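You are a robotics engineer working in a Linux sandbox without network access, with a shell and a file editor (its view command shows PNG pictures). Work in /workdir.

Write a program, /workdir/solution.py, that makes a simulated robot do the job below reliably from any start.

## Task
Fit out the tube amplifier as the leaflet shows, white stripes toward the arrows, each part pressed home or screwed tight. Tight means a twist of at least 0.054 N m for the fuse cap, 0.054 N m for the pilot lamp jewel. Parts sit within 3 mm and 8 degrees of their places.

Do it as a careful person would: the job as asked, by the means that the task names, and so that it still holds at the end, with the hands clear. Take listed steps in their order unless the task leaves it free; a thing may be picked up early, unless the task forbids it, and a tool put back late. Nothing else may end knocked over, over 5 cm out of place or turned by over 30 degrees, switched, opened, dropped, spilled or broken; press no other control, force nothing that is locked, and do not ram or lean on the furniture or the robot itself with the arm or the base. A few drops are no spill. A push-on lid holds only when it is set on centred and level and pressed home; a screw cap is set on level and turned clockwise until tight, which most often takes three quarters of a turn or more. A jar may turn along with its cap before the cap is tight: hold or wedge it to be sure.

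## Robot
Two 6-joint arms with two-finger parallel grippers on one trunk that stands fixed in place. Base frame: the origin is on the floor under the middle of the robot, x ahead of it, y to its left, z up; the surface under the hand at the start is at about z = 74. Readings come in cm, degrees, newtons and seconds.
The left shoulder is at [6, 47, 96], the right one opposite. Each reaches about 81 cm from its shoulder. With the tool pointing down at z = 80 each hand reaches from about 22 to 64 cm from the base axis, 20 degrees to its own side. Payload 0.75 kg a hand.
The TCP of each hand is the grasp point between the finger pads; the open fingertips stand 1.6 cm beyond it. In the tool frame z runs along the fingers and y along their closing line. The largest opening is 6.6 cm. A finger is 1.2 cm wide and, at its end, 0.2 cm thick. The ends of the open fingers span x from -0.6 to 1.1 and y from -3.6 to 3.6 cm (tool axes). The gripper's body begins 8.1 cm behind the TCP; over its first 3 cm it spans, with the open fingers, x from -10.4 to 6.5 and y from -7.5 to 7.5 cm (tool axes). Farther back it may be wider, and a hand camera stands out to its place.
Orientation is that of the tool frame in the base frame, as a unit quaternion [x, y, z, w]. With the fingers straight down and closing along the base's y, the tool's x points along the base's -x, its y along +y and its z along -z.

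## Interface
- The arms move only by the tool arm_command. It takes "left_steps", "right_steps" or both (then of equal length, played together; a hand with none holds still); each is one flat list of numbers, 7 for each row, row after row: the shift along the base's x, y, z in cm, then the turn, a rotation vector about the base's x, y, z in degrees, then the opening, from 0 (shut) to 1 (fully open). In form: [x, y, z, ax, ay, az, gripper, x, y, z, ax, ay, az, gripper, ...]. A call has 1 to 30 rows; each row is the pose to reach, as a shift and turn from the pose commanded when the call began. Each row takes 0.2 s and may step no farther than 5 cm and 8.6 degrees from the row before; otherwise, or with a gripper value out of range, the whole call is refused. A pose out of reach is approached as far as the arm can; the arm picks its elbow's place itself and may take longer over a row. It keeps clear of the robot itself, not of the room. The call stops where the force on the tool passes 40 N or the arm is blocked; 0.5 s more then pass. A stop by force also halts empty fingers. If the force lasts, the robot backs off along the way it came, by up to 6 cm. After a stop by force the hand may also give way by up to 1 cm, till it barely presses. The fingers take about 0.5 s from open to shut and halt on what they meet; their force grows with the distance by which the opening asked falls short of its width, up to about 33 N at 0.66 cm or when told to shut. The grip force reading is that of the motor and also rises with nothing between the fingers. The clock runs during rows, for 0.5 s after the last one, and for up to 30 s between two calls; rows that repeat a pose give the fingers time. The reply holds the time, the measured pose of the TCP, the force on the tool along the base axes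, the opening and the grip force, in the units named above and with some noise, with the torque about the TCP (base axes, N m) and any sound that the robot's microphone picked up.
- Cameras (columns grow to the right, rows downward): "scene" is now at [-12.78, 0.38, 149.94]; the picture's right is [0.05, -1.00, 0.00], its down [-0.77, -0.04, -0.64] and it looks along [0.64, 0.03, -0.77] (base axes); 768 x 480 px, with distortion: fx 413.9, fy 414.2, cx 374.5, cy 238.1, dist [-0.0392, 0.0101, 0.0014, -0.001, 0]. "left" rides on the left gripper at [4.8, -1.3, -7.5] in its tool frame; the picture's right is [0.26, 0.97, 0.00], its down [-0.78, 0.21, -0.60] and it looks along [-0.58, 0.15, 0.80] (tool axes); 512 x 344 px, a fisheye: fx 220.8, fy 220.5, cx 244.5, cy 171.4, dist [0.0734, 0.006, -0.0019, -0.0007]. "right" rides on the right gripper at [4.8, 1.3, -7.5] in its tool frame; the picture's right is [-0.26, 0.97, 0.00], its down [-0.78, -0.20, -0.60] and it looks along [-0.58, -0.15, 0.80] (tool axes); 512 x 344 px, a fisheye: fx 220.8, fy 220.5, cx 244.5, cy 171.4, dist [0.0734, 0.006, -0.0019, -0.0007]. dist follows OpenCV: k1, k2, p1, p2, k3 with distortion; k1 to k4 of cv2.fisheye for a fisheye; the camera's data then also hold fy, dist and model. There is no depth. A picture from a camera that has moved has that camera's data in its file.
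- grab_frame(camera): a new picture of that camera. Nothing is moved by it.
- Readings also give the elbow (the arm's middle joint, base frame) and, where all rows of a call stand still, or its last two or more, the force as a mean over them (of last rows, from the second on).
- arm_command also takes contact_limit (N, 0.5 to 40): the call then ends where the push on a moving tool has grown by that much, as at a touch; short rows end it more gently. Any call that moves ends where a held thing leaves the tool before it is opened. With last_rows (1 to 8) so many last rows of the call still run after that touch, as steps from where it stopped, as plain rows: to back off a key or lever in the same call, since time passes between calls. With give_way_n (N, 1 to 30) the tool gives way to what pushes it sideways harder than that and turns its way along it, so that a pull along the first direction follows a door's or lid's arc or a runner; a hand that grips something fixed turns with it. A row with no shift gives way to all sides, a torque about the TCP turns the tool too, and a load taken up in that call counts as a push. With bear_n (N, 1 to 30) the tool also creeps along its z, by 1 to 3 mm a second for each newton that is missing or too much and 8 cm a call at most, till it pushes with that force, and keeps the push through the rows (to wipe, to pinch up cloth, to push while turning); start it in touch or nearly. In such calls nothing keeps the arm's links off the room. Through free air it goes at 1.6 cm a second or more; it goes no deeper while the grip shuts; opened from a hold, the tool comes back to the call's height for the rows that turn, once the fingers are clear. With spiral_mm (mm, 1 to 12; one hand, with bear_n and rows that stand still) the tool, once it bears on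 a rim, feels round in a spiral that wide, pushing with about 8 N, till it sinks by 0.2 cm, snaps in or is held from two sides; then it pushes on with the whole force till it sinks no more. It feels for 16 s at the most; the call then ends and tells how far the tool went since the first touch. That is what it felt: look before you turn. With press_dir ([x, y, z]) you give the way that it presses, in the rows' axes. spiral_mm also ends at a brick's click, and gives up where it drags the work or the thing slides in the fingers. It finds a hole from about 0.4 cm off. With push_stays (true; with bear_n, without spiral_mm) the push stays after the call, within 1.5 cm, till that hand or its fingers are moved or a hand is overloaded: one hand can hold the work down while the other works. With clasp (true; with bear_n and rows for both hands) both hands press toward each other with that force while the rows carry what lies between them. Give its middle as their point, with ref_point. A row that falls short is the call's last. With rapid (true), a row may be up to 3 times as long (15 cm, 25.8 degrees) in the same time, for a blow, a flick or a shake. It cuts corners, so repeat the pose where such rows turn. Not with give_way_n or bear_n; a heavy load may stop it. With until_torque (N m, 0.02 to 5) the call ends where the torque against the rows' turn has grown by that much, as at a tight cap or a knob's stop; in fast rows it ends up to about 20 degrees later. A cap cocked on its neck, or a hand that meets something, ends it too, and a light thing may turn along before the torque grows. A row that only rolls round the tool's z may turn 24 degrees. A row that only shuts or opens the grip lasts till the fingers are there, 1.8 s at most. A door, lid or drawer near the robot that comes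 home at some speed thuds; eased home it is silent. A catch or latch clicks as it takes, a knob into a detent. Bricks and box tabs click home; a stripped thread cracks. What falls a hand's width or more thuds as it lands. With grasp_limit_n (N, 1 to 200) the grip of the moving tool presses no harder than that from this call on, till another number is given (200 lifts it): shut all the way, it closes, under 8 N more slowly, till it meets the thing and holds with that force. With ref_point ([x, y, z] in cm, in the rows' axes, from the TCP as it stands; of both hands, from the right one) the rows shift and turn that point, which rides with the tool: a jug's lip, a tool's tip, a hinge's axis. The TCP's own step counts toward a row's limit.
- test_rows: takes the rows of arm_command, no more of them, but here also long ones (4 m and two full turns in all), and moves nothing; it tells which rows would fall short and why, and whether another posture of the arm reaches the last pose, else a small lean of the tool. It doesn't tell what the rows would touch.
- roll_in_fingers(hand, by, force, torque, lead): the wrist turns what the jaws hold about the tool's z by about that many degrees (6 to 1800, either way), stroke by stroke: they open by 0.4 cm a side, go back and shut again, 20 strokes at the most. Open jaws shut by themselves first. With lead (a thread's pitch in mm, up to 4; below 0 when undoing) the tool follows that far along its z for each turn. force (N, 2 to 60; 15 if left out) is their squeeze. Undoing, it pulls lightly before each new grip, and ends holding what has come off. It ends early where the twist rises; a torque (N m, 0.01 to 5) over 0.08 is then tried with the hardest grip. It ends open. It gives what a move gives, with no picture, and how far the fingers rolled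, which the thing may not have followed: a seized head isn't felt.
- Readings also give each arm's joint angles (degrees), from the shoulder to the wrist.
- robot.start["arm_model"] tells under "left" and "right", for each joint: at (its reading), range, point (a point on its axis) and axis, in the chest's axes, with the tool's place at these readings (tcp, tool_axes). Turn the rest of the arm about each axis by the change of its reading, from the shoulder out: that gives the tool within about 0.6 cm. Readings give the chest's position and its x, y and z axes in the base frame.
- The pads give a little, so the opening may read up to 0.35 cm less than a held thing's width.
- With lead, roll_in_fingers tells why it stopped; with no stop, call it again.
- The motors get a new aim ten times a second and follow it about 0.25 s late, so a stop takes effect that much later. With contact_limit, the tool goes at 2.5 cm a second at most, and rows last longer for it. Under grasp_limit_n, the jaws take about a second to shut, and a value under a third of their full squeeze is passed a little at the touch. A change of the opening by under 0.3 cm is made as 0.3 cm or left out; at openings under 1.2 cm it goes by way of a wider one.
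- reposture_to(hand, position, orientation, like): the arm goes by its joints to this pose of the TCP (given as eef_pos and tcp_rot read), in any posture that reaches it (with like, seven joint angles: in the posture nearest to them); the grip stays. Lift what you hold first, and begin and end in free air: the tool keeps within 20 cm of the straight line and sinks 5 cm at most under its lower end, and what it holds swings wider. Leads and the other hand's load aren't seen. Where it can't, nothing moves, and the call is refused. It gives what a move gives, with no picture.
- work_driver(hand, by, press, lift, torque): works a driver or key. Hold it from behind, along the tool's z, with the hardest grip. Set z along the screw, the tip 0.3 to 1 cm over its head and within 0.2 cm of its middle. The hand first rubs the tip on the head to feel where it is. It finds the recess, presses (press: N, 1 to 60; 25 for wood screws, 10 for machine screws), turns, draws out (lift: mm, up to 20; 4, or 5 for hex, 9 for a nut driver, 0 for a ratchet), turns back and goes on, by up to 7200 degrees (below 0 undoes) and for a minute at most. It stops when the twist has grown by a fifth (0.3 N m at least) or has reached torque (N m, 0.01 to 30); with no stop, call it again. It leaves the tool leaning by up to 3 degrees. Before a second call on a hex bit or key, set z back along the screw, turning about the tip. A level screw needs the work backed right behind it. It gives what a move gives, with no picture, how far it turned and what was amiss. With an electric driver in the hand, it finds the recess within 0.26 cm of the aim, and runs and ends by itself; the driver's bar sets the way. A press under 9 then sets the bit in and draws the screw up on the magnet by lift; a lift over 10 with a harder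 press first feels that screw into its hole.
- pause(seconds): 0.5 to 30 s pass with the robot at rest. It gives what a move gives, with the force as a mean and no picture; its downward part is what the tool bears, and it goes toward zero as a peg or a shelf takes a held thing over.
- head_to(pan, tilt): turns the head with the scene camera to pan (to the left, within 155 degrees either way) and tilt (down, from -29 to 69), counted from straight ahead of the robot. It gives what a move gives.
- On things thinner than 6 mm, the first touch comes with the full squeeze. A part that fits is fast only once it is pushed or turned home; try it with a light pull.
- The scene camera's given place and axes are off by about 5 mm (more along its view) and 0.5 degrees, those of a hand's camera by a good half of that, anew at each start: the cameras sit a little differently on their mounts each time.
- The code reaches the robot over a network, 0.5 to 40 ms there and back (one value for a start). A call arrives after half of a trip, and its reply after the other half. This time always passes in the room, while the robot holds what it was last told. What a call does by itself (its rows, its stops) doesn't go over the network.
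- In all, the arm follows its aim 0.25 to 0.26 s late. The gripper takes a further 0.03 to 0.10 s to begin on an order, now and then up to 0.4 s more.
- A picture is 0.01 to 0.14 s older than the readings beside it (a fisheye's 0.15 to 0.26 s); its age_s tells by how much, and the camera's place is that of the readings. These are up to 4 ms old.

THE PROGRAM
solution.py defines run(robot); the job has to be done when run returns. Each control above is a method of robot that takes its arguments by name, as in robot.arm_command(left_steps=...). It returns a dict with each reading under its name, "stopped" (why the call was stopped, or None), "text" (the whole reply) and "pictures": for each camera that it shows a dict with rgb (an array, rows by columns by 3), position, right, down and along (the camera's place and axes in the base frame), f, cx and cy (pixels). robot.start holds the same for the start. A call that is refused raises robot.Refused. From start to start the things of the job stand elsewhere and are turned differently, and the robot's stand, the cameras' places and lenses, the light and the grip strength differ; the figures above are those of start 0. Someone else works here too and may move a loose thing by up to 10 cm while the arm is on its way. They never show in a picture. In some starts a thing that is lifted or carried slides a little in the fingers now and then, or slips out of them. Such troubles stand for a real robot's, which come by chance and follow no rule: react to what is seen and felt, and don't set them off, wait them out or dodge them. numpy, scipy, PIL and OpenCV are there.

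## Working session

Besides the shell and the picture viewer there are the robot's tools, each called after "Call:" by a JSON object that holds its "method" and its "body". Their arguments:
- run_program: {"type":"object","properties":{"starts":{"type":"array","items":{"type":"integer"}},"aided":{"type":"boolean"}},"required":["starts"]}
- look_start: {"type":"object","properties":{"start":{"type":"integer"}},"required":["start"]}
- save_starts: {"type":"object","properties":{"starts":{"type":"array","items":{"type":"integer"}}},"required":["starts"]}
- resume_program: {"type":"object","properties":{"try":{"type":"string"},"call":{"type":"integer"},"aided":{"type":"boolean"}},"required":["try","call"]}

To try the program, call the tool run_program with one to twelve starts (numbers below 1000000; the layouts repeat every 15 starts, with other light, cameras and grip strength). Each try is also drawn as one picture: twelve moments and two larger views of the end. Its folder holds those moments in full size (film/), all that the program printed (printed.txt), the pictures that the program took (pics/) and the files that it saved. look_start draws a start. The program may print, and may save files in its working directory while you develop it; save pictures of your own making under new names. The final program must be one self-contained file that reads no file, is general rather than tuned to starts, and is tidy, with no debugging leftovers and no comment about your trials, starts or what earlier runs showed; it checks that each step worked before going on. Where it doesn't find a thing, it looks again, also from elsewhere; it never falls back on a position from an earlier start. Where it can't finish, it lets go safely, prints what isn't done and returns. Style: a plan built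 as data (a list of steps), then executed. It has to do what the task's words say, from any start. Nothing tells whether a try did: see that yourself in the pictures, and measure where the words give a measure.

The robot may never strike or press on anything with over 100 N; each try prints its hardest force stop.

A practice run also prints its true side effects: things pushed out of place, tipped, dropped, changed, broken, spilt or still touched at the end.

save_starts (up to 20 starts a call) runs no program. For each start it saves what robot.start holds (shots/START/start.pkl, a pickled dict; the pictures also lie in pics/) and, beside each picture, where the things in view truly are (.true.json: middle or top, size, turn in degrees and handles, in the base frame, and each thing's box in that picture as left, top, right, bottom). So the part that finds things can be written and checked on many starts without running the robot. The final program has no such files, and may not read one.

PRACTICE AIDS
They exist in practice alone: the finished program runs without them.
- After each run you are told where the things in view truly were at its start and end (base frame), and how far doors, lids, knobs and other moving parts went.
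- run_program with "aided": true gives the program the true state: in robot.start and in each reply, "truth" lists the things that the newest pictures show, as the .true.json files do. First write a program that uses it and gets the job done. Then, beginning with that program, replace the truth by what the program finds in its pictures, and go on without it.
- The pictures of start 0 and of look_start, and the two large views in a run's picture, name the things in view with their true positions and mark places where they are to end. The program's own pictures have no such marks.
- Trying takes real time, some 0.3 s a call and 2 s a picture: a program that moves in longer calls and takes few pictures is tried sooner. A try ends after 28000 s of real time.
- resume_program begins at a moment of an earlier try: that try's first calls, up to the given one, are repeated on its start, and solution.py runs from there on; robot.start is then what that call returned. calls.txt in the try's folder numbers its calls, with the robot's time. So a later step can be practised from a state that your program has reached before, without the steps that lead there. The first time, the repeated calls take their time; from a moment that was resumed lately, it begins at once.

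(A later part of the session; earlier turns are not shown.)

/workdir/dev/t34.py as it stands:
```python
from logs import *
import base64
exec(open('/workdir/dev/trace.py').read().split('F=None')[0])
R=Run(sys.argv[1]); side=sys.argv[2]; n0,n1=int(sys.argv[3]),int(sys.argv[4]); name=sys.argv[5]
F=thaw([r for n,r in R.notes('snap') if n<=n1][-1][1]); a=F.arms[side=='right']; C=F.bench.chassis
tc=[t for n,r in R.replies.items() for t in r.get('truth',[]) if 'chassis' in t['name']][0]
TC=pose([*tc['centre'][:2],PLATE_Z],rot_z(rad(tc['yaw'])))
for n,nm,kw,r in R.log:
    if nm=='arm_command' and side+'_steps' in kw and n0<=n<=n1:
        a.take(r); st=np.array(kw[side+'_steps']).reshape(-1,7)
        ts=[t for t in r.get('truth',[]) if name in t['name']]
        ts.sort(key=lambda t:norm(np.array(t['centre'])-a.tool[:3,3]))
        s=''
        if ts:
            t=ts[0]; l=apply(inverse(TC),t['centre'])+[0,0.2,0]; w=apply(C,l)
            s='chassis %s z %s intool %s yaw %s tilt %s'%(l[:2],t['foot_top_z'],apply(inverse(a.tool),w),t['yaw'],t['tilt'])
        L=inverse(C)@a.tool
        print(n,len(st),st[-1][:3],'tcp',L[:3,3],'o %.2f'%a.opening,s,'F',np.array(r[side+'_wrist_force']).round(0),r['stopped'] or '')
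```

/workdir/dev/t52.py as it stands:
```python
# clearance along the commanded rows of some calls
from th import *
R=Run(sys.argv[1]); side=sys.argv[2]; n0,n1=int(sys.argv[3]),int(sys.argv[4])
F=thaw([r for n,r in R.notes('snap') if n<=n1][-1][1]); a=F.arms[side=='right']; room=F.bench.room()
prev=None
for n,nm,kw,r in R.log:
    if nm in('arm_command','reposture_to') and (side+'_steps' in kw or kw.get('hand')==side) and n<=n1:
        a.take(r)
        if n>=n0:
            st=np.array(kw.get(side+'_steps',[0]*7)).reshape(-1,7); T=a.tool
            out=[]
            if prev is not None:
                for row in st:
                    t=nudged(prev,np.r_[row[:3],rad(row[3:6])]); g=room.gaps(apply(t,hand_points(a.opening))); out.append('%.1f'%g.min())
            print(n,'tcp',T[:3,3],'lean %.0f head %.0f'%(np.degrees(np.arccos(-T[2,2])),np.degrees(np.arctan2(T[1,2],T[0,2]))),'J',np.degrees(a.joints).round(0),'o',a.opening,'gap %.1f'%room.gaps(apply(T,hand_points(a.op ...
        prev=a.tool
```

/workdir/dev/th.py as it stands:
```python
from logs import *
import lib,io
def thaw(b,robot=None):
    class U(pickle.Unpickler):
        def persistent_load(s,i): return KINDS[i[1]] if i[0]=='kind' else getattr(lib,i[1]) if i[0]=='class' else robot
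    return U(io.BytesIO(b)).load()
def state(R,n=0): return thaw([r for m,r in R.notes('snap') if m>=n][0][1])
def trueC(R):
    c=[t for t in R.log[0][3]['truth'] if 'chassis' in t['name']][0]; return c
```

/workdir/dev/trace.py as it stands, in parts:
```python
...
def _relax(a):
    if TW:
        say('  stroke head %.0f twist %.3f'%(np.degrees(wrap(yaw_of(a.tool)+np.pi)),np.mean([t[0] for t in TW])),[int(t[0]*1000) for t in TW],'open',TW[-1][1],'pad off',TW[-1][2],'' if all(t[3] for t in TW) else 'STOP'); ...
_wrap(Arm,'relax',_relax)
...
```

```bash
cd /workdir; for s in 78 80 81 82 83 84 85; do echo "--- $s"; grep -E "===== (jewel|fuse cap)|stroke|stopped" runs/034_start$s/trace.txt | sed -e 's/stops so far.*limit at/ STOP/' -e 's/(the readings.*//' -e 's/  stroke head//' -e 's/ pad off//' | cut -c1-140; done
```

```text
--- 78
[405] ===== fuse cap (5.8, -4.4)
[434]  -36 twist -0.007 [-60, 8, 23, -1] open 1.91 [ 0.05 -0.04 -0.12] 
[443]  -36 twist 0.005 [31, -42, 8, 10, 16] open 2.05 [-0.06  0.03 -0.07] 
[452]  -36 twist -0.025 [-82, -89, 4, 68] open 1.98 [-0.   -0.02 -0.02] 
[462]  -36 twist -0.000 [10, -14, 43, -16, -24] open 2.05 [ 0.   -0.   -0.05] 
[470]  -36 twist 0.004 [-41, 10, -11, 58] open 1.96 [-0.05  0.02 -0.15] 
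[480]  -36 twist -0.005 [8, -15, -33, -56, 69] open 2.05 [ 0.05 -0.02 -0.01] 
[489]  -36 twist -0.019 [-94, -62, 51, 32] open 1.98 [ 0.06 -0.05 -0.04] 
[499]  -36 twist 0.024 [-30, -1, -20, 100, 71] open 2.05 [-0.03  0.02 -0.02] 
[507]  -36 twist -0.019 [-74, -20, -36, 56] open 1.98 [-0.05 -0.01 -0.1 ] 
[516]  -36 twist 0.010 [-41, 32, 13, 32, 11] open 2.02 [-0.02  0.01 -0.05] 
[524]  -35 twist 0.065 [-42, 47, 73, 182] open 2.05 [-0.27  0.2  -0.11] 
[533]  -36 twist 0.157 [128, 199, 104, 188, 162] open 2.05 [-0.12  0.06 -0.12] 
[541]  -36 twist 0.104 [107, 42, 128, 139] open 2.05 [-0.2   0.17 -0.13] 
[554]  -36 twist 0.055 [76, 50, 0, 156, -9] open 1.96 [-0.39  0.27 -0.09] 
[563]  -35 twist 0.105 [85, 100, 117, 117] open 2.05 [-0.24  0.15 -0.08] 
[573]  -36 twist 0.073 [84, 54, 67, 88, 71] open 1.77 [-0.6   0.42 -0.2 ] 
[704] ===== jewel (-15.0, -9.0)
[731]  -51 twist -0.050 [-55, -39, -49, -54] open 2.07 [ 0.05 -0.08  0.05] 
[743]  -51 twist 0.022 [67, 81, 60, 0, -42, 5, 90, -87] open 2.07 [-0.01 -0.02 -0.05] 
[756]  -51 twist 0.020 [72, 51, 46, -31, 55, -16, -40] open 2.12 [-0.03 -0.03  0.01] 
[768]  -51 twist 0.003 [41, 62, 5, -32, -22, -23, 25, -32] open 2.07 [-0.06  0.05 -0.09] 
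[779]  -51 twist 0.044 [104, 99, 94, -34, 15, 47, -20] open 2.12 [-0.05  0.08 -0.03] 
[792]  -50 twist 0.017 [108, 9, -13, -33, -31, 80, 15, 5] open 2.07 [-0.28  0.32 -0.18] 
[803]  -51 twist 0.066 [172, 50, 133, 44, 17, 101, -59] open 2.07 [-0.13  0.12 -0.15] 
[815]  -51 twist 0.115 [210, 124, 201, 180, -6, 131, 63, 11] open 2.07 [-0.22  0.24 -0.15] 
[826]  -51 twist 0.078 [112, 77, 175, 13, 1, 106, 60] open 2.07 [-0.25  0.31 -0.17] 
--- 80
[428] ===== fuse cap (5.8, -4.4)
[454]  -51 twist 0.030 [23, 24, 41] open 1.95 [0.   0.1  0.11] 
[464]  -52 twist 0.017 [-15, -19, -11, 58, 74] open 2.04 [-0.01  0.1  -0.06] 
[474]  -52 twist 0.026 [-36, 4, 95, 40] open 1.97 [0.06 0.01 0.08] 
[484]  -51 twist 0.039 [51, -2, 14, 64, 66] open 2.06 [ 0.01  0.09 -0.06] 
[494]  -51 twist 0.012 [-51, 15, 44, 37] open 1.97 [-0.06  0.15  0.07] 
[506]  -52 twist 0.021 [-47, -2, 47, 96, 12] open 2.04 [0.1  0.02 0.06] 
[518]  -51 twist 0.003 [-74, 40, -2, 48] open 1.99 [-0.02  0.13 -0.06] 
[529]  -52 twist 0.002 [0, -51, -26, 88, 0] open 2.04 [0.07 0.02 0.07] 
[538]  -51 twist -0.001 [-30, -38, 8, 58] open 1.99 [ 0.01  0.06 -0.01] 
[549]  -52 twist -0.007 [-52, -51, -7, 68, 8] open 2.04 [ 0.05  0.04 -0.09] 
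[559]  -51 twist 0.077 [19, 14, 97, 175] open 2.04 [-0.05  0.16  0.02] 
[572]  -51 twist 0.119 [97, 151, 132, 75, 140] open 2.04 [ 0.04  0.08 -0.08] 
[582]  -51 twist 0.108 [169, 91, 58, 111] open 1.95 [-0.29  0.42 -0.05] 
[592]  -51 twist 0.143 [144, 128, 122, 130, 190] open 2.04 [-0.1   0.2  -0.06] 
[602]  -51 twist 0.086 [89, 91, -3, 167] open 1.99 [-0.22  0.31 -0.12] 
[612]  -51 twist 0.096 [70, 128, 68, 55, 155] open 2.04 [-0.    0.13 -0.11] 
[728] ===== jewel (-15.0, -9.0)
[772]  -63 twist -0.034 [-19, -14, -32, -68] open 2.1 [0.   0.01 0.13] 
[785]  -63 twist 0.010 [77, 95, 5, -1, -24, 2, -64, -9] open 2.08 [-0.05  0.12 -0.1 ] 
[797]  -62 twist -0.004 [49, 33, -10, -80, -27, -23, 32] open 2.08 [-0.02  0.04 -0.1 ] 
[811]  -63 twist 0.001 [73, 119, -15, -36, -42, -23, -50, -19] open 2.1 [ 0.    0.   -0.06] 
[823]  -63 twist 0.002 [32, 104, 20, -28, -60, -13, -42] open 2.1 [-0.    0.04 -0.05] 
[836]  -63 twist 0.041 [74, 92, -10, -10, 105, 38, 40, -4] open 2.14 [-0.12  0.21 -0.09] 
[848]  -63 twist 0.070 [148, 90, 45, 76, 31, 34, 59] open 2.12 [-0.1   0.24 -0.16] 
[864]  -63 twist 0.077 [153, 158, 69, 31, 77, 43, 47, 30] open 2.12 [-0.12  0.22 -0.22] 
[876]  -63 twist 0.090 [187, 100, 167, 15, 98, 49, 12] open 2.06 [-0.24  0.48 -0.28] 
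--- 81
[782] ===== fuse cap (5.8, -4.4)
[809]  -45 twist 0.036 [17, 13, 75] open 1.99 [-0.08  0.12  0.03] 
[819]  -45 twist 0.008 [17, -38, 6, 21, 33] open 2.03 [-0.02  0.04 -0.02] 
[827]  -46 twist 0.011 [2, -46, 25, 60] open 1.99 [ 0.05 -0.01 -0.09] 
[836]  -46 twist 0.045 [8, 26, 84, 73, 32] open 2.03 [ 0.07 -0.03  0.01] 
[848]  -45 twist 0.006 [-41, 5, 3, 56] open 2.03 [-0.12  0.16  0.07] 
[857]  -46 twist 0.027 [20, -32, -5, 88, 65] open 1.99 [ 0.04 -0.01 -0.1 ] 
[865]  -45 twist 0.015 [-10, -4, 13, 60] open 1.99 [-0.01  0.03  0.02] 
[875]  -45 twist 0.010 [-21, -2, 24, 17, 31] open 2.03 [-0.07  0.1   0.02] 
[883]  -45 twist 0.012 [3, -20, -1, 66] open 2.03 [ 0.06 -0.01 -0.05] 
[893]  -45 twist 0.037 [40, -11, 68, 42, 46] open 2.03 [-0.07  0.12 -0.05] 
[902]  -45 twist 0.034 [-36, 38, 46, 88] open 1.95 [-0.25  0.29 -0.17] 
[911]  -45 twist 0.136 [52, 189, 123, 158, 156] open 1.99 [-0.05  0.07 -0.29] 
[919]  -45 twist 0.112 [-3, 190, 107, 154] open 1.99 [-0.16  0.2  -0.2 ] 
[928]  -45 twist 0.120 [50, 128, 119, 94, 207] open 1.99 [-0.18  0.22 -0.17] 
[937]  -45 twist 0.100 [17, 137, 93, 151] open 2.03 [-0.03  0.04 -0.17] 
[948]  -45 twist 0.128 [103, 152, 67, 112, 204] open 1.99 [-0.26  0.26 -0.15] 
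[1132] ===== jewel (-15.0, -9.0)
[1173]  -33 twist 0.024 [53, 42, 82, -83] open 2.15 [0.02 0.01 0.07] 
[1187]  -32 twist 0.019 [-18, 62, 97, 44, -67, -28, 54, 3] open 2.15 [-0.   -0.02 -0.06] 
[1200]  -32 twist 0.001 [26, 61, 10, -22, 14, -38, -46] open 2.11 [-0.11  0.08  0.02] 
[1213]  -33 twist 0.013 [60, 59, 57, 61, 17, -58, -12, -85] open 2.11 [ 0.    0.01 -0.06] 
[1225]  -33 twist 0.020 [60, 110, 84, -11, -15, -40, -47] open 2.07 [-0.01  0.01 -0.13] 
[1239]  -32 twist 0.023 [-7, 24, 58, 47, -35, -35, 35, 97] open 2.11 [ 0.05 -0.05  0.01] 
[1251]  -32 twist 0.078 [21, 194, 97, 73, 37, 47, 77] open 2.11 [-0.05  0.05 -0.2 ] 
   [1265] stopped in row 5 (left hand): the held thing left the tool; the commanded pose is now the measured one
[1266]  -32 twist 0.117 [123, 121, 83, 57, 138, 169, 62, 178] open 0.0 [-1.59  0.38 -0.21] STOP
[1281]  -32 twist 0.122 [153, 243, 118, 159, 27, 92, 57] open 2.11 [-0.13  0.11 -0.2 ] 
--- 82
   [233] stopped in row 4 (right hand): the held thing left the tool; the commanded pose is now the measured one
fit: the right arm was stopped: stopped in row 4 (right hand): the held thing left the tool; the commanded pose is now the measured one
[438] ===== fuse cap (5.8, -4.4)
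[465]  -51 twist 0.038 [21, 17, 75] open 2.02 [-0.05  0.18  0.04] 
[474]  -51 twist 0.022 [41, -18, 10, 33, 45] open 1.98 [0.05 0.03 0.08] 
[483]  -51 twist 0.011 [-21, -19, 36, 46] open 2.04 [-0.03  0.14  0.02] 
[492]  -51 twist 0.035 [-38, 7, 82, 19, 102] open 1.98 [0.07 0.01 0.04] 
[504]  -51 twist -0.003 [-44, -22, 23, 29] open 2.04 [ 0.03  0.1  -0.  ] 
[514]  -51 twist 0.039 [-22, -8, 71, 61, 93] open 1.98 [-0.06  0.18  0.05] 
[524]  -51 twist 0.016 [-52, -27, 85, 61] open 2.04 [0.04 0.03 0.07] 
[533]  -51 twist 0.013 [-38, -21, -27, 76, 75] open 1.99 [0.03 0.05 0.07] 
[542]  -51 twist 0.005 [-40, 17, 36, 7] open 2.04 [-0.06  0.17 -0.  ] 
[551]  -51 twist 0.002 [-27, 7, 1, 3, 26] open 1.98 [0.01 0.12 0.09] 
[559]  -51 twist 0.040 [-70, 4, 54, 172] open 1.98 [-0.    0.13 -0.  ] 
[568]  -51 twist 0.107 [97, 107, 143, 78, 108] open 1.93 [-0.26  0.4  -0.05] 
[577]  -51 twist 0.106 [55, 150, 119, 97] open 1.96 [-0.24  0.36 -0.1 ] 
[586]  -51 twist 0.099 [14, 116, 133, 170, 58] open 1.96 [-0.24  0.35 -0.07] 
[594]  -51 twist 0.087 [46, 114, 68, 118] open 1.96 [-0.27  0.38 -0.02] 
[603]  -51 twist 0.088 [-7, 84, 159, 120, 82] open 1.96 [-0.22  0.36 -0.07] 
[722] ===== jewel (-15.0, -9.0)
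[763]  -63 twist -0.016 [-9, -26, -22, -5] open 1.98 [ 0.2  -0.44  0.01] 
[776]  -63 twist 0.054 [104, 113, 143, 11, 40, 3, 3, 14] open 2.02 [-0.07  0.1  -0.07] 
[788]  -63 twist 0.053 [83, 137, -47, 79, -18, 0, 138] open 2.06 [-0.02 -0.01 -0.06] 
[802]  -63 twist 0.031 [82, 96, 109, -6, 89, -79, -23, -22] open 2.14 [-0.01  0.04 -0.05] 
[815]  -63 twist 0.007 [45, 98, -17, -2, 20, -49, -44] open 2.09 [-0.05  0.1  -0.07] 
[830]  -63 twist 0.041 [31, 122, 61, -39, 34, 36, -78, 157] open 2.11 [-0.03  0.07 -0.08] 
   [842]  STOP 58 N 
   [843]  STOP 44 N 
[843]  -54 twist 0.092 [68, 158, 125, 156, 168, -19, -11] open 0.48 [-0.91  1.33 -0.24] STOP
   [858]  STOP 62 N 
   [859]  STOP 40 N 
[859]  -54 twist 0.119 [22, 98, 112, 223, 232, 191, 49, 18] open 0.0 [-1.22  1.25 -0.45] STOP
   [871]  STOP 40 N 
[871]  -62 twist 0.104 [121, 124, 96, 101, 200, 146, -65] open 1.56 [-0.55  1.03 -0.24] STOP
--- 83
[401] ===== fuse cap (5.8, -4.4)
[445]  -48 twist -0.011 [-33, 6, -21, 5] open 1.9 [-0.02  0.1  -0.12] 
[455]  -48 twist 0.014 [7, -29, -17, 78, 32] open 2.04 [ 0.07 -0.    0.13] 
[463]  -47 twist 0.016 [-18, -20, 20, 83] open 1.97 [0.02 0.05 0.06] 
[472]  -48 twist 0.029 [14, -1, -2, 83, 53] open 2.04 [0.04 0.02 0.09] 
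[480]  -47 twist 0.019 [-26, 15, 39, 47] open 1.99 [0.05 0.06 0.02] 
[489]  -48 twist 0.015 [-47, 0, -24, 63, 81] open 2.04 [ 0.04  0.02 -0.  ] 
[497]  -48 twist -0.010 [-53, -39, -7, 60] open 1.99 [0.05 0.01 0.04] 
[508]  -48 twist 0.021 [-6, 0, 34, 66, 9] open 2.04 [0.05 0.05 0.04] 
[518]  -48 twist 0.020 [-26, -26, 72, 60] open 2.02 [0.03 0.05 0.06] 
[529]  -48 twist -0.009 [-36, -29, -12, 47, -12] open 2.02 [0.05 0.02 0.03] 
[538]  -47 twist 0.098 [-3, 75, 119, 202] open 2.02 [ 0.03  0.06 -0.1 ] 
[547]  -47 twist 0.082 [4, 120, 52, 26, 205] open 1.97 [-0.21  0.25 -0.25] 
[556]  -47 twist 0.105 [64, 102, 76, 176] open 1.97 [-0.19  0.28 -0.25] 
[565]  -47 twist 0.072 [46, 110, 30, -9, 182] open 1.99 [-0.07  0.13 -0.28] 
[574]  -47 twist 0.112 [122, 82, 80, 161] open 1.97 [-0.26  0.3  -0.29] 
[583]  -47 twist 0.094 [63, 41, 110, 42, 210] open 1.99 [ 0.01  0.08 -0.29] 
[708] ===== jewel (-15.0, -9.0)
[738]  -57 twist 0.015 [59, 12, -6, -7] open 2.09 [0.01 0.04 0.13] 
[751]  -57 twist 0.026 [98, -3, 32, -8, 33, -17, 17, 54] open 2.02 [-0.08  0.19 -0.18] 
[763]  -57 twist 0.011 [82, 67, 17, -8, -65, -5, -11] open 2.11 [-0.01  0.08 -0.04] 
[776]  -57 twist 0.010 [51, 55, -55, -12, 38, 49, 0, -50] open 2.14 [-0.02  0.09 -0.07] 
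[787]  -57 twist 0.021 [107, 31, 44, 10, -20, -36, 9] open 2.14 [-0.01  0.04 -0.1 ] 
[802]  -57 twist 0.008 [36, 52, -26, 0, 26, -31, -27, 33] open 2.06 [-0.06  0.17 -0.13] 
[815]  -57 twist 0.075 [187, 130, 81, 10, 117, 17, -24] open 2.09 [-0.21  0.41 -0.18] 
[830]  -57 twist 0.079 [176, 101, 125, 65, 74, 59, 92, -65] open 2.09 [-0.25  0.46 -0.15] 
[844]  -56 twist 0.073 [152, 140, 119, 116, 23, -68, 25] open 1.97 [-0.36  0.65 -0.26] 
[858]  -57 twist 0.087 [156, 142, 143, 109, 67, 59, 78, -60] open 2.09 [-0.26  0.45 -0.16] 
--- 84
[444] ===== fuse cap (5.8, -4.4)
[487]  -30 twist -0.004 [-13, 4] open 2.04 [-0.06  0.05  0.15] 
[495]  -30 twist 0.008 [-37, 41, 5, 21] open 2.04 [0.   0.   0.06] 
[505]  -30 twist -0.021 [-74, 16, -4] open 2.0 [-0.09  0.04 -0.09] 
[514]  -30 twist -0.020 [-77, -5, -8, 12] open 1.96 [-0.09  0.05 -0.11] 
[521]  -30 twist 0.018 [19, 20, 13] open 2.0 [0.01 0.   0.06] 
[529]  -30 twist 0.003 [-17, 10, 2, 16] open 2.0 [-0.01 -0.    0.08] 
[539]  -30 twist -0.009 [-15, -9, -2] open 1.89 [-0.15  0.07 -0.14] 
[547]  -30 twist 0.010 [40, -29, 1, 27] open 1.96 [-0.02  0.03  0.12] 
[555]  -30 twist 0.032 [11, 22, 62] open 2.0 [-0.04  0.05  0.  ] 
[564]  -30 twist 0.008 [15, -5, 24, -3] open 2.0 [-0.09  0.05  0.  ] 
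[574]  -30 twist 0.021 [12, 28, 21] open 2.0 [-0.03  0.03 -0.07] 
[583]  -30 twist -0.003 [-35, -15, 3, 33] open 2.0 [ 0.    0.02 -0.05] 
[594]  -30 twist 0.022 [-2, 5, 63] open 1.92 [-0.09  0.03 -0.24] 
[603]  -30 twist -0.000 [-33, 0, 24, 6] open 2.0 [-0.05  0.04 -0.09] 
[612]  -30 twist 0.006 [5, -13, 26] open 2.0 [-0.03  0.03  0.06] 
[624]  -30 twist 0.011 [5, -9, 22, 24] open 2.0 [-0.02  0.02 -0.14] 
[633]  -29 twist 0.086 [104, 71, 83] open 2.04 [-0.06  0.01 -0.07] 
[645]  -30 twist 0.111 [26, 124, 172, 119] open 2.0 [-0.42  0.21 -0.13] 
[652]  -29 twist 0.111 [42, 178, 111] open 2.0 [-0.41  0.22 -0.04] 
[664]  -30 twist 0.057 [-40, 86, 164, 16] open 1.96 [-0.46  0.23 -0.36] 
[672]  -29 twist 0.094 [-19, 172, 130] open 2.0 [-0.41  0.24 -0.12] 
[682]  -29 twist 0.093 [34, 39, 198, 98] open 2.0 [-0.39  0.21 -0.18] 
[691]  -30 twist 0.046 [-9, 109, 37] open 1.96 [-0.49  0.24 -0.12] 
[699]  -30 twist 0.098 [3, 108, 148, 132] open 2.04 [-0.08  0.04 -0.15] 
[707]  -30 twist 0.067 [-5, 84, 122] open 2.04 [ 0.08 -0.05 -0.03] 
[830] ===== jewel (-15.0, -9.0)
[858]  -58 twist -0.054 [10, -85, -103, -37] open 2.07 [0.01 0.03 0.03] 
[870]  -57 twist -0.031 [23, -13, -20, -40, -56, -82, -25] open 2.07 [-0.03  0.03 -0.1 ] 
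[880]  -57 twist -0.010 [57, 7, -17, 25, -74, -59] open 2.15 [-0.01  0.04 -0.09] 
[892]  -57 twist -0.008 [72, -25, 17, 7, -27, -39, -61] open 2.07 [-0.06  0.11 -0.11] 
[904]  -57 twist -0.029 [53, -41, -61, -12, -57, -57] open 2.07 [-0.03  0.04 -0.09] 
[916]  -57 twist -0.017 [62, 61, -6, -62, -46, -81, -45] open 2.15 [-0.01  0.02 -0.07] 
[927]  -57 twist 0.107 [108, 117, 71, 193, 132, 18] open 1.92 [-0.36  0.58 -0.3 ] 
   [939]  STOP 40 N 
[939]  -51 twist 0.104 [160, 67, 110, 91, 164, 200, -67] open 1.18 [-0.78  1.05 -0.34] STOP
   [950]  STOP 45 N 
[950]  -48 twist 0.115 [155, 128, 112, 82, 198, 12] open 0.74 [-0.89  1.05 -0.26] STOP
   [960]  STOP 40 N 
   [961]  STOP 48 N 
   [962]  STOP 40 N 
[962]  -48 twist 0.026 [178, 28, 5, 76, -22, -31, -53] open 1.15 [-0.86  1.05 -0.36] STOP
   [1053]  STOP 40 N 
--- 85
[432] ===== fuse cap (5.8, -4.4)
[459]  -27 twist 0.004 [-16, 15, 12] open 1.97 [-0.07  0.05  0.21] 
[468]  -27 twist -0.004 [17, -14, -40, 19] open 1.9 [-0.22  0.14 -0.13] 
[478]  -28 twist -0.037 [-37, -49, -22] open 1.99 [ 0.03  0.01 -0.07] 
[486]  -27 twist 0.013 [28, 2, -17, 38] open 2.04 [-0.06  0.03 -0.  ] 
[493]  -27 twist 0.008 [-4, 30, -2] open 2.04 [ 0.04 -0.02  0.03] 
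[501]  -27 twist 0.002 [-29, 14, 15, 7] open 2.01 [-0.05  0.02  0.05] 
[508]  -27 twist -0.042 [-59, -36, -30] open 1.97 [-0.01  0.03 -0.03] 
[518]  -27 twist -0.036 [-41, -45, -89, 30] open 2.01 [-0.05  0.04 -0.04] 
[525]  -28 twist -0.073 [-98, -65, -55] open 2.04 [-0.01  0.02 -0.03] 
[533]  -27 twist -0.020 [-48, -26, -28, 24] open 2.04 [-0.01  0.04 -0.01] 
[540]  -27 twist -0.014 [-47, -34, 41] open 2.02 [-0.04  0.03  0.01] 
[548]  -27 twist -0.023 [-47, -23, 0, -19] open 1.97 [-0.02  0.03  0.06] 
[555]  -27 twist 0.018 [-26, 18, 61] open 2.01 [-0.02  0.03 -0.01] 
[563]  -27 twist 0.070 [-11, 86, 79, 125] open 2.01 [ 0.   -0.   -0.08] 
[570]  -27 twist 0.123 [195, 77, 94] open 1.97 [-0.25  0.1  -0.15] 
[578]  -27 twist 0.102 [119, 82, 110, 97] open 1.99 [-0.24  0.12 -0.09] 
[585]  -27 twist 0.092 [100, 14, 162] open 2.01 [-0.16  0.07 -0.09] 
[593]  -27 twist 0.084 [129, 51, 76, 79] open 2.01 [-0.17  0.09 -0.05] 
[600]  -27 twist 0.059 [97, 26, 51] open 1.97 [-0.26  0.16 -0.02] 
[611]  -27 twist 0.082 [156, 29, 67, 72] open 1.97 [-0.24  0.14 -0.17] 
[620]  -27 twist 0.076 [110, 24, 94] open 1.97 [-0.24  0.13 -0.11] 
[752] ===== jewel (-15.0, -9.0)
[759] ===== jewel (-15.0, -9.0)
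[783]  -57 twist -0.029 [11, -56, -21, -48] open 2.07 [-0.   -0.18 -0.01] 
[796]  -57 twist 0.018 [63, 18, -14, -39, -28, 117, 11, 11] open 2.02 [-0.11  0.02 -0.12] 
[808]  -57 twist -0.004 [45, 26, -51, 13, -17, -44, 0] open 2.07 [-0.05 -0.1  -0.11] 
[820]  -57 twist 0.024 [-8, 64, 0, 7, -17, 56, 66, 23] open 2.11 [-0.07 -0.06 -0.11] 
[831]  -57 twist 0.010 [118, -21, -2, 32, 4, -33, -26] open 2.09 [-0.07 -0.07 -0.12] 
[844]  -57 twist 0.036 [16, -8, 45, 4, 92, 68, 78, -6] open 2.07 [-0.08  0.01 -0.13] 
[855]  -57 twist 0.078 [162, 129, 102, 38, 40, 54, 17] open 2.07 [-0.22  0.2  -0.17] 
   [866]  STOP 40 N 
   [867]  STOP 40 N 
[867]  -52 twist 0.064 [128, 82, 68, 9, 112, 201, -22, -68] open 1.34 [-0.84  0.99 -0.3 ] STOP
   [879]  STOP 51 N 
   [880]  STOP 42 N 
[880]  -49 twist 0.078 [90, 120, 46, 102, 233, -20, -29] open 0.97 [-1.    1.07 -0.3 ] STOP
```

```bash
cd /workdir/dev; python3 t52.py 034_start81 left 335 353 | cut -c1-260; sed -n 111,175p ../runs/034_start81/trace.txt | cut -c1-200
```

```text
335 tcp [53.16 34.01 80.11] lean 24 head 1 J [-19.  29. 105.  19.  24. -34.] o 6.59 gap 1.7 29.8 30.7 31.4 31.9 32.3 32.5 32.6 32.5 32.4 32.2 31.8 31.2 31.2 28.7 26.7 24.7 22.7 20.7 18.6 13.0 12.3 5.9 4.2 2.8 2.3 2.3 2.3 2.3 
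337 tcp [54.34 35.06 79.99] lean 24 head -30 J [-12.  30. 103. -19.  25.  35.] o 6.59 gap 1.6 1.6 1.6 1.6 1.6 1.5 1.3 1.3 1.3 1.3 
339 tcp [53.75 28.48 84.57] lean 38 head 0 J [-28.  25. 108.  54.  20. -73.] o 6.59 gap 1.7 2.0 3.6 5.4 5.4 4.1 3.2 2.8 3.0 2.2 1.5 1.5 1.5 1.5 
341 tcp [56.67 25.89 85.32] lean 18 head 75 J [ -30.   50.   52.   18.   82. -106.] o 6.59 gap 2.7 7.2 7.2 4.9 3.9 3.8 3.7 3.5 3.4 3.4 3.6 3.8 3.8 3.4 3.0 3.0 3.0 3.0 
343 tcp [56.32 26.97 80.19] lean 4 head 47 J [-24.  48.  66.   4.  65. -69.] o 6.59 gap 0.9 3.5 4.4 5.0 5.2 5.9 6.1 6.1 1.5 0.6 0.6 0.6 0.6 
345 tcp [56.4  26.59 80.27] lean 4 head 66 J [-24.  49.  63.   4.  68. -85.] o 6.59 gap 0.8 1.4 3.0 4.7 4.7 2.8 1.5 1.5 0.9 0.9 0.9 
347 tcp [50.69 25.31 79.94] lean 24 head 15 J [-34.  33.  98.  30.  36. -70.] o 6.59 gap 1.4 1.4 2.8 4.5 4.5 4.6 4.7 4.2 4.2 4.2 4.1 3.6 3.7 3.7 1.8 1.6 1.6 1.6 1.6 
349 tcp [50.76 24.01 82.08] lean 4 head 49 J [-29.  39.  78.   4.  62. -75.] o 6.59 gap 1.3 1.3 2.4 3.5 3.5 3.2 2.7 2.7 2.7 2.3 1.9 1.9 1.2 1.2 1.2 
351 tcp [52.68 26.05 81.81] lean 18 head 31 J [-31.  36.  86.  20.  50. -72.] o 6.59 gap 0.7 1.8 2.5 2.5 2.9 3.3 3.8 4.3 4.3 1.6 1.0 1.0 1.0 
353 tcp [53.14 24.67 84.4 ] lean 24 head 6 J [-31.  30.  93.  22.  39. -51.] o 3.31 gap 1.4 3.4 5.3 5.3 4.3 3.4 2.7 2.4 2.4 2.4 2.4 
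[332] ===== preamp tube (0.0, -4.4)
[352] choose left [53.28 24.77 75.5 ] cost 0.3 h 3.6 lean 24 head 6 turn -29 sure 10.6 views 3 
[354]  locate 1 False 0.20 [53.28 24.77] TRUE d [-2.25  0.07  0.2 ] yaw 94 tilt 89
fit: the preamp tube is not where it was
[357] survey 19 [50.01 -0.72] [('shield', [29.7, 22.9]), ('shield', [39.9, 28.0]), ('shield', [36.1, 21.9]), ('knob', [51.0, -34.6]), ('knob', [42.9, -24.3]), ('knob', [34.9, -24.8]), ('fuse c', [50.5
[357] ===== preamp tube (0.0, -4.4)
[465] choose left [58.51 27.11 75.5 ] cost 0.7 h 3.6 lean 18 head 48 turn -58 sure 25.4 views 6 
[468]  locate 1 True 0.45 [58.3  26.88] TRUE d [-0.07  0.08  0.  ] yaw 59 tilt 0
[470]  locate 1 True 0.64 [58.44 26.99] TRUE d [ 0.03 -0.07  0.  ] yaw 59 tilt 0
[470]  locate 2 True 0.44 [58.42 26.97] TRUE d [ 0.01 -0.05  0.  ] yaw 59 tilt 0
[473]  lower h -0.11 off [0.06 0.  ] rot [-0.5 -0.1 -0.2] F [2.3, -1.3, 4.9]
[474]  took opening 1.91 of 2.11 pad off [ 0.12  0.09 -0.15]
[477]   stripe 0 turn 0 sure 31.5
[477]  view fits 0.52 0.53  moved [ 0.13 -0.02 -0.11] marks 32 at [-0.07 -4.26  3.22] yaw 0.3 tilt [ 0.2 -0.7] TRUE d [-0.05 -0.24 -0.02] yaw 0 tilt 0
[479]  view fits 0.53 0.54  moved [ 0.11 -0.01 -0.1 ] marks 34 at [-0.04 -4.55  2.31] yaw 0.2 tilt [0.2 0.3] TRUE d [ 0.01 -0.16 -0.01] yaw 0 tilt 1
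[487]  lower h 0.12 off [-0.04 -0.01] rot [0.3 0.7 0.3] F [-13.0, 17.1, 3.5]
   [489] heard: snap
[490]  pressed [-0.02 -4.47  0.35] yaw 0.4 tilt [0.6 0.7] ['snap']
[493]  END fit 0.53 [0.   0.02 0.03] tilt 0.4 marks 32 TRUE d [-0.02 -0.21  0.  ] yaw 0 tilt 0
[493] ===== preamp tube (-5.8, -4.4)
[496] choose left [54.82 31.89 75.5 ] cost 2.8 h 3.6 lean 18 head 84 turn -110 sure 3.6 views 19 
[498]  locate 1 False 0.33 [54.82 31.89] TRUE d [-0.96  1.07  0.  ] yaw 4 tilt 0
fit: the preamp tube is not where it was
[501] survey 19 [50.01 -0.72] [('shield', [29.7, 22.9]), ('shield', [36.1, 21.9]), ('shield', [39.9, 28.0]), ('knob', [51.0, -34.6]), ('knob', [42.9, -24.3]), ('knob', [34.9, -24.8]), ('fuse c', [50.5
[501] ===== preamp tube (-5.8, -4.4)
[545] choose left [55.96 33.   75.5 ] cost 1.1 h 3.6 lean 12 head -6 turn -4 sure 27.6 views 0 
[547]  locate 1 True 0.61 [55.91 33.  ] TRUE d [ 0.06 -0.1   0.  ] yaw 4 tilt 0
[549]  locate 1 True 0.62 [55.9  33.02] TRUE d [ 0.08 -0.09  0.  ] yaw 4 tilt 0
[549]  locate 2 True 0.60 [55.9  33.01] TRUE d [ 0.07 -0.09  0.  ] yaw 4 tilt 0
[551]  lower h -0.02 off [-0.05  0.03] rot [ 0.2  0.4 -0.4] F [-6.5, 1.8, 2.8]
[552]  took opening 1.91 of 2.11 pad off [-0.05  0.04 -0.06]
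[555]   stripe 0 turn 0 sure 36.4
[555]  view fits 0.48 0.50  moved [-0.04 -0.01 -0.18] marks 27 at [-5.86 -4.39  3.39] yaw 0.2 tilt [-0.1 -0. ] TRUE d [ 0.04 -0.12 -0.09] yaw 0 tilt 0
[557]  view fits 0.55 0.54  moved [-0.02 -0.03 -0.19] marks 25 at [-5.84 -4.38  2.51] yaw 0.1 tilt [-0.2  0. ] TRUE d [ 0.01 -0.12 -0.11] yaw -1 tilt 0
[565]  lower h 0.16 off [ 0.01 -0.07] rot [0.3 0.2 0.2] F [-13.1, 16.6, 7.3]
   [566] heard: snap
[567]  pressed [-5.81 -4.46  0.4 ] yaw 0.5 tilt [0.5 0.2] ['snap']
[570]  END fit 0.59 [ 0.01 -0.02 -0.07] tilt 0.5 marks 29 TRUE d [-0.04 -0.2   0.  ] yaw 0 tilt 0
[570] ===== preamp tube (-11.6, -4.4)
[570] choose left [52.03 27.96 75.5 ] cost 4.6 h 3.6 lean 18 head 114 turn -85 sure 0.0 views 19 
[573]  locate 1 False 0.22 [52.03 27.96] TRUE d [1.08 0.25 0.3 ] yaw 69 tilt 90
fit: the preamp tube is not where it was
[581] survey 19 [50.01 -0.72] [('shield', [29.7, 22.9]), ('shield', [36.1, 21.9]), ('knob', [51.0, -34.6]), ('knob', [42.9, -24.3]), ('knob', [34.9, -24.8]), ('fuse c', [50.5, -28.7]), ('jewel', [41.2
[581] ===== preamp tube (-11.6, -4.4)
[626] choose left [51.89 27.81 75.5 ] cost 5.6 h 3.6 lean 18 head 60 turn -85 sure 0.0 views 19 
[629]  locate 1 False 0.24 [51.89 27.81] TRUE d [0.95 0.41 0.3 ] yaw 69 tilt 90
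fit: the preamp tube is not where it was
[632] survey 19 [50.01 -0.72] [('shield', [29.7, 23.0]), ('shield', [36.2, 22.0]), ('shield', [40.0, 28.0]), ('knob', [51.0, -34.6]), ('knob', [42.8, -24.2]), ('knob', [34.9, -24.8]), ('fuse c', [50.5
[632] ===== preamp tube (-11.6, -4.4)
[680] choose left [50.42 36.86 75.5 ] cost 4.6 h 3.6 lean 18 head 114 turn -85 sure 0.0 views 20 
[683]  locate 1 False 0.09 [50.42 36.86] 
fit: the preamp tube is not where it was
[687] survey 19 [50.01 -0.72] [('shield', [29.7, 23.0]), ('shield', [36.1, 22.0]), ('shield', [40.0, 28.0]), ('knob', [51.0, -34.6]), ('knob', [42.8, -24.2]), ('knob', [34.9, -24.8]), ('fuse c', [50.5
[687] ===== preamp tube (-11.6, -4.4)
[722] choose left [36.34 14.89 75.5 ] cost 14.3 h 3.6 lean 66 head 6 turn -85 sure 0.0 views 16 
[725]  locate 1 False 0.23 [36.34 14.89] 
fit: the preamp tube is not where it was
[729] survey 19 [50.01 -0.72] [('shield', [29.7, 23.0]), ('shield', [36.1, 22.0]), ('shield', [40.0, 28.0]), ('knob', [51.0, -34.6]), ('knob', [42.8, -24.2]), ('knob', [34.9, -24.8]), ('fuse c', [50.5
[729] ===== preamp tube (-11.6, -4.4)
[774] choose left [51.19 27.65 75.5 ] cost 7.1 h 3.6 lean 6 head 84 turn -85 sure 0.0 views 19 
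[777]  locate 1 False 0.20 [51.19 27.65] TRUE d [0.84 1.12 0.2 ] yaw 69 tilt 90
fit: the preamp tube is not where it was
[782] survey 19 [50.01 -0.72] [('shield', [29.7, 23.0]), ('shield', [36.1, 22.0]), ('knob', [51.0, -34.6]), ('knob', [42.8, -24.2]), ('knob', [34.9, -24.8]), ('fuse c', [50.5, -28.7]), ('jewel', [41.3
[782] ===== fuse cap (5.8, -4.4)
[782] choose right [ 50.5  -28.66  74.  ] cost 5.7 h 1.8 lean 18 head -120 turn 138  
```

```bash
cd /workdir; grep -n -B14 -A22 "\[233\] stopped" runs/034_start82/trace.txt | cut -c1-220; cd dev; python3 t34.py 034_start82 right 222 240 capac | cut -c1-230
```

```text
65-[197]   stripe -1 turn -1 sure 23.4
66-[197]  view fits 0.47 0.48  moved [ 0.39  0.28 -0.05] marks 10 at [8.5  1.45 3.91] yaw -0.9 tilt [ 0.8 -1.9] TRUE d [ 0.2  -0.55 -0.11] yaw -2 tilt 2
67-[199]  view fits 0.57 0.57  moved [0.32 0.32 0.05] marks 10 at [8.71 0.87 3.03] yaw -0.2 tilt [ 0.4 -0. ] TRUE d [ 0.09 -0.27 -0.13] yaw -1 tilt 1
68-[211]  lower h 0.23 off [-0.    0.06] rot [-0.4  1.5 -0.2] F [-13.2, -10.8, 5.6]
69-   [214] heard: snap
70-[215]  pressed [8.86 0.57 0.33] yaw 0.3 tilt [-1.1  2.1] ['snap']
71-[218]  END fit 0.54 [ 0.   -0.03  0.22] tilt 0.4 marks 9 TRUE d [ 0.  -0.3  0. ] yaw -1 tilt 0
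72-[218] ===== capacitor (14.5, 1.0)
73-[222] choose right [ 61.77 -41.84  74.8 ] cost 0.0 h 7.4 lean 18 head 0 turn 45 sure 15.5 views 0 
74-[224]  locate 1 True 0.74 [ 61.71 -41.77] TRUE d [ 0.25 -0.49  0.  ] yaw -45 tilt 0
75-[226]  locate 1 True 0.61 [ 61.74 -41.76] TRUE d [ 0.26 -0.52  0.  ] yaw -45 tilt 0
76-[226]  locate 2 True 0.66 [ 61.72 -41.77] TRUE d [ 0.25 -0.5   0.  ] yaw -45 tilt 0
77-[228]  lower h -0.18 off [-0.07 -0.1 ] rot [-0.1  0.2 -0.3] F [-3.6, -0.7, 4.2]
78-[231]  took opening 3.36 of 3.42 pad off [ 0.07 -0.08  0.04]
79:   [233] stopped in row 4 (right hand): the held thing left the tool; the commanded pose is now the measured one
80-fit: the right arm was stopped: stopped in row 4 (right hand): the held thing left the tool; the commanded pose is now the measured one
81-[239] survey 19 [49.17 -0.85] [('shield', [38.8, 26.4]), ('shield', [37.8, 21.6]), ('shield', [45.8, 34.5]), ('knob', [39.9, -25.2]), ('knob', [32.2, -20.0]), ('knob', [47.5, -22.6]), ('fuse c', [48.4, -32.0]), ('jewe
82-[239] ===== capacitor (14.5, 1.0)
83-[241] choose right [ 60.75 -28.8   74.8 ] cost 0.1 h 7.4 lean 18 head 72 turn -36 sure 14.6 views 2 
84-[243]  locate 1 True 0.78 [ 60.8  -28.77] TRUE d [ 0.24 -0.5   0.  ] yaw 35 tilt 0
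85-[245]  locate 1 True 0.68 [ 60.77 -28.75] TRUE d [ 0.25 -0.48  0.  ] yaw 35 tilt 0
86-[245]  locate 2 True 0.70 [ 60.78 -28.76] TRUE d [ 0.25 -0.49  0.  ] yaw 35 tilt 0
87-[246]  lower h 0.08 off [-0.14 -0.02] rot [-0.1  0.5 -0.1] F [-13.8, -3.6, 1.5]
88-[249]  took opening 3.37 of 3.42 pad off [ 0.1   0.07 -0.15]
89-[252]   stripe -1 turn -1 sure 22.3
90-[252]  view fits 0.61 0.62  moved [-0.11  0.03  0.05] marks 18 at [14.68  0.85  4.15] yaw -1.0 tilt [0.3 0.9] TRUE d [ 0.12 -0.25 -0.15] yaw -4 tilt 1
91-[254]  view fits 0.64 0.63  moved [-0.12  0.03  0.02] marks 19 at [14.6   0.87  2.85] yaw -0.2 tilt [-0.2  0.3] TRUE d [ 0.1  -0.27 -0.05] yaw -4 tilt 0
92-[265]  lower h 0.59 off [0.3  0.27] rot [-0.4  0.4  0.4] F [-13.5, -10.0, 7.9]
93-   [269] heard: snap
94-[270]  pressed [14.32  1.08  0.26] yaw 0.4 tilt [-0.7  0.6] ['snap']
95-[273]  END fit 0.63 [-0.03 -0.03  0.28] tilt 1.3 marks 18 TRUE d [ 0.  -0.2  0. ] yaw -3 tilt 2
96-[273] ===== capacitor (12.2, -4.4)
97-[273] choose right [ 61.64 -41.56  74.8 ] cost 0.0 h 7.4 lean 18 head 0 turn 44 sure 9.4 views 1 
98-[275]  locate 1 True 0.72 [ 61.61 -41.53] TRUE d [ 0.19 -0.48  0.  ] yaw -45 tilt 0
99-[277]  locate 1 True 0.65 [ 61.61 -41.53] TRUE d [ 0.19 -0.49  0.  ] yaw -45 tilt 0
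100-[277]  locate 2 True 0.69 [ 61.61 -41.53] TRUE d [ 0.19 -0.49  0.  ] yaw -45 tilt 0
101-[279]  lower h 0.02 off [-0.08 -0.03] rot [ 0.1  0.4 -0.1] F [1.7, 0.2, 4.0]
223 15 [  2.75 -10.45   4.65] tcp [40.64 13.24  7.27] o 4.58 chassis [41.  12.8] z [74.8, 83.7] intool [ 2.82 -0.34  7.15] yaw -135.0 tilt 0 F [5. 0. 5.] 
225 8 [-0.05  0.01 -2.68] tcp [40.63 12.99  4.68] o 4.58 chassis [41.  12.8] z [74.8, 83.7] intool [ 1.76 -0.37  4.77] yaw -135.0 tilt 0 F [ 5. -0.  5.] 
227 3 [ 0.09 -0.12 -0.45] tcp [40.74 13.02  4.1 ] o 4.58 chassis [41.  12.8] z [74.8, 83.7] intool [ 1.6  -0.26  4.22] yaw -135.0 tilt 0 F [1. 0. 5.] 
228 3 [ 0.06  0.01 -0.45] tcp [40.85 13.01  3.47] o 4.58 chassis [41.  12.8] z [74.8, 83.7] intool [ 1.39 -0.14  3.62] yaw -135.0 tilt 0 F [-4. -1.  4.] 
229 3 [0.09 0.02 0.03] tcp [40.84 13.03  3.34] o 4.58 chassis [41.  12.8] z [74.8, 83.7] intool [ 1.35 -0.14  3.49] yaw -135.0 tilt 0 F [-12.  -1.   2.] 
230 3 [0.46 0.13 2.5 ] tcp [40.75 13.16  3.66] o 4.58 chassis [41.  12.8] z [74.8, 83.7] intool [ 1.61 -0.27  3.74] yaw -135.0 tilt 0 F [ 8.  1. -6.] 
231 4 [0. 0. 0.] tcp [40.83 13.15  3.69] o 3.36 chassis [41.1 12.8] z [74.8, 83.7] intool [ 1.58 -0.28  3.68] yaw -135.0 tilt 0 F [6. 1. 0.] 
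232 9 [0.01 0.05 3.32] tcp [40.82 13.09  6.6 ] o 3.36 chassis [41.1 12.7] z [77.7, 86.7] intool [ 1.6  -0.29  3.69] yaw -135.0 tilt 0 F [-3. -1. -9.] 
233 23 [-12.72  26.69   2.92] tcp [40.75 13.03 14.4 ] o 0.00 chassis [40.7 12.7] z [74.8, 83.7] intool [ 4.9  -0.03 13.97] yaw -135.0 tilt 0 F [-0.  0.  0.] stopped in row 4 (right hand): the held thing left the tool; the commande
234 2 [0. 0. 0.] tcp [40.75 13.03 14.4 ] o 0.00 chassis [40.7 12.7] z [74.8, 83.7] intool [ 4.9  -0.03 13.97] yaw -135.0 tilt 0 F [-0. -0. -0.] 
235 4 [0. 0. 0.] tcp [40.7  13.02 14.41] o 1.20 chassis [40.7 12.7] z [74.8, 83.7] intool [ 4.89 -0.11 13.98] yaw -135.0 tilt 0 F [-0. -0. -1.] 
236 24 [-40.02 -10.04   9.29] tcp [ 50.49 -26.32  25.03] o 1.20 chassis [40.7 12.7] z [74.8, 83.7] intool [-39.3    9.16  25.23] yaw -135.0 tilt 0 F [ 9. -0.  4.] 
240 29 [ 36.65  11.73 -22.28] tcp [39.46 10.17  2.59] o 6.60 chassis [40.7 12.7] z [74.8, 83.7] intool [-1.25  0.87  3.81] yaw -135.0 tilt 0 F [4. 2. 5.] 
```

```bash
cd /workdir; ls runs | wc -l; grep -l "left the tool" runs/*/printed.txt runs/*/trace.txt runs/*/calls.txt 2>/dev/null; grep -h -B3 "\] .*left the tool" runs/0[23]*/printed.txt | cut -c1-170 | head -60; ls runs/034_start82; tail -5 runs/034_start82/printed.txt
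```

```text
80
runs/023_start49/printed.txt
runs/024_start53/printed.txt
runs/026_start53/printed.txt
runs/034_start82/printed.txt
runs/023_start49/trace.txt
runs/024_start53/trace.txt
runs/026_start53/trace.txt
runs/034_start81/trace.txt
runs/034_start82/trace.txt
[668] roll 2 0 -19.6 pad [0.01 0.29 0.96] M [0.1, 0.18, 0.1] F [ 8.5 -6.4 -2.8] open 2.35 gf 33.3 
[669] roll 2 1 -18.6 pad [0.3  0.44 0.95] M [0.17, 0.27, 0.33] F [ 14.1 -11.5  -1.6] open 2.35 gf 32.8 
[670] roll 2 2 -19.3 pad [0.79 0.42 0.95] M [0.22, 0.2, 0.11] F [ 15.9 -12.1  -3.5] open 2.30 gf 33.4 
   [671] stopped in row 5 (left hand): the held thing left the tool; the commanded pose is now the measured one
[671] roll 2 3 -18.8 pad [1.94 0.7  1.07] M [0.02, -0.03, -0.03] F [-0.8 -0.5  0.7] open 0.00 gf 22.7 stopped in row 5 (left hand): the held thing left the tool; the comm
--
[206] roll 6 1 -54.1 pad [ 0.05 -0.06  1.11] M [0.0, 0.08, 0.25] F [ 4.2 -5.6 -1. ] open 2.10 gf 11.1 
[207] roll 6 2 -54.0 pad [-0.05  0.27  1.1 ] M [0.36, 0.35, 0.26] F [ 6.6 -6.2  5.3] open 2.13 gf 9.6 
[211]    see [-15.03  -9.02   0.42] yaw 87.1 tilt [-0.1 -0.1] 0.62 False
   [215] stopped in row 5 (left hand): the held thing left the tool; the commanded pose is now the measured one
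[215] roll 7 0 -24.3 pad [0.08 0.11 1.09] M [0.23, 0.26, 0.0] F [ 4.2 -3.7  0.8] open 2.13 gf 9.5 stopped in row 5 (left hand): the held thing left the tool; the commande
[216] roll 7 1 -82.7 pad [-0.03 -0.02  1.45] M [-0.28, -0.31, 0.13] F [-7.2  8.2 -7.1] open 2.13 gf 9.2 
[217] roll 7 2 -54.0 pad [-0.03  0.17  1.73] M [-0.27, -0.27, 0.07] F [-8.1 10.6 -5.9] open 2.13 gf 9.4 
   [218] stopped in row 2 (left hand): the held thing left the tool; the commanded pose is now the measured one
--
   [74] stopped in row 3 (left hand): the torque grew by the amount asked; the commanded pose is now the measured one
[82] jewel 20 0.08: -11.6 twist -0.010 sd 0.033 pad [0.03 0.12 1.39] M [0.07, 0.14, 0.01] F [ 2.8 -1.7  0. ] open 2.06 gf 18.1 
[85]    see [-14.99  -9.04   0.49] yaw 87.1 tilt [ 0.1 -0.2] 0.51 False
   [92] stopped in row 14 (left hand): the held thing left the tool; the commanded pose is now the measured one
--
[136]    see [-15.01  -9.01   0.46] yaw 87.1 tilt [-0.1 -0.1] 0.65 False
   [143] stops so far: 1, the hardest at 40 N | stopped (left hand): the force on the tool passed its limit at 40 N (the readings are from after the stop); the commanded 
[150] jewel 200 0.00: -68.2 twist -0.057 sd 0.034 pad [-1.3  -0.17  1.59] M [-0.17, -0.18, -0.09] F [-4.3  3.1  3.1] open 1.15 gf 32.8 
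   [151] stops so far: 1, the hardest at 40 N | stopped in row 2 (left hand): the held thing left the tool; the commanded pose is now the measured one
calls.txt
film
film.png
log.pkl
pics
printed.txt
solution.py
trace.txt
fit: the right arm was stopped: stopped in row 4 (right hand): the held thing left the tool; the commanded pose is now the measured one
fit: the knob is not where it was
All parts are fitted.
real time 1758, cpu 62, calls 1019
```

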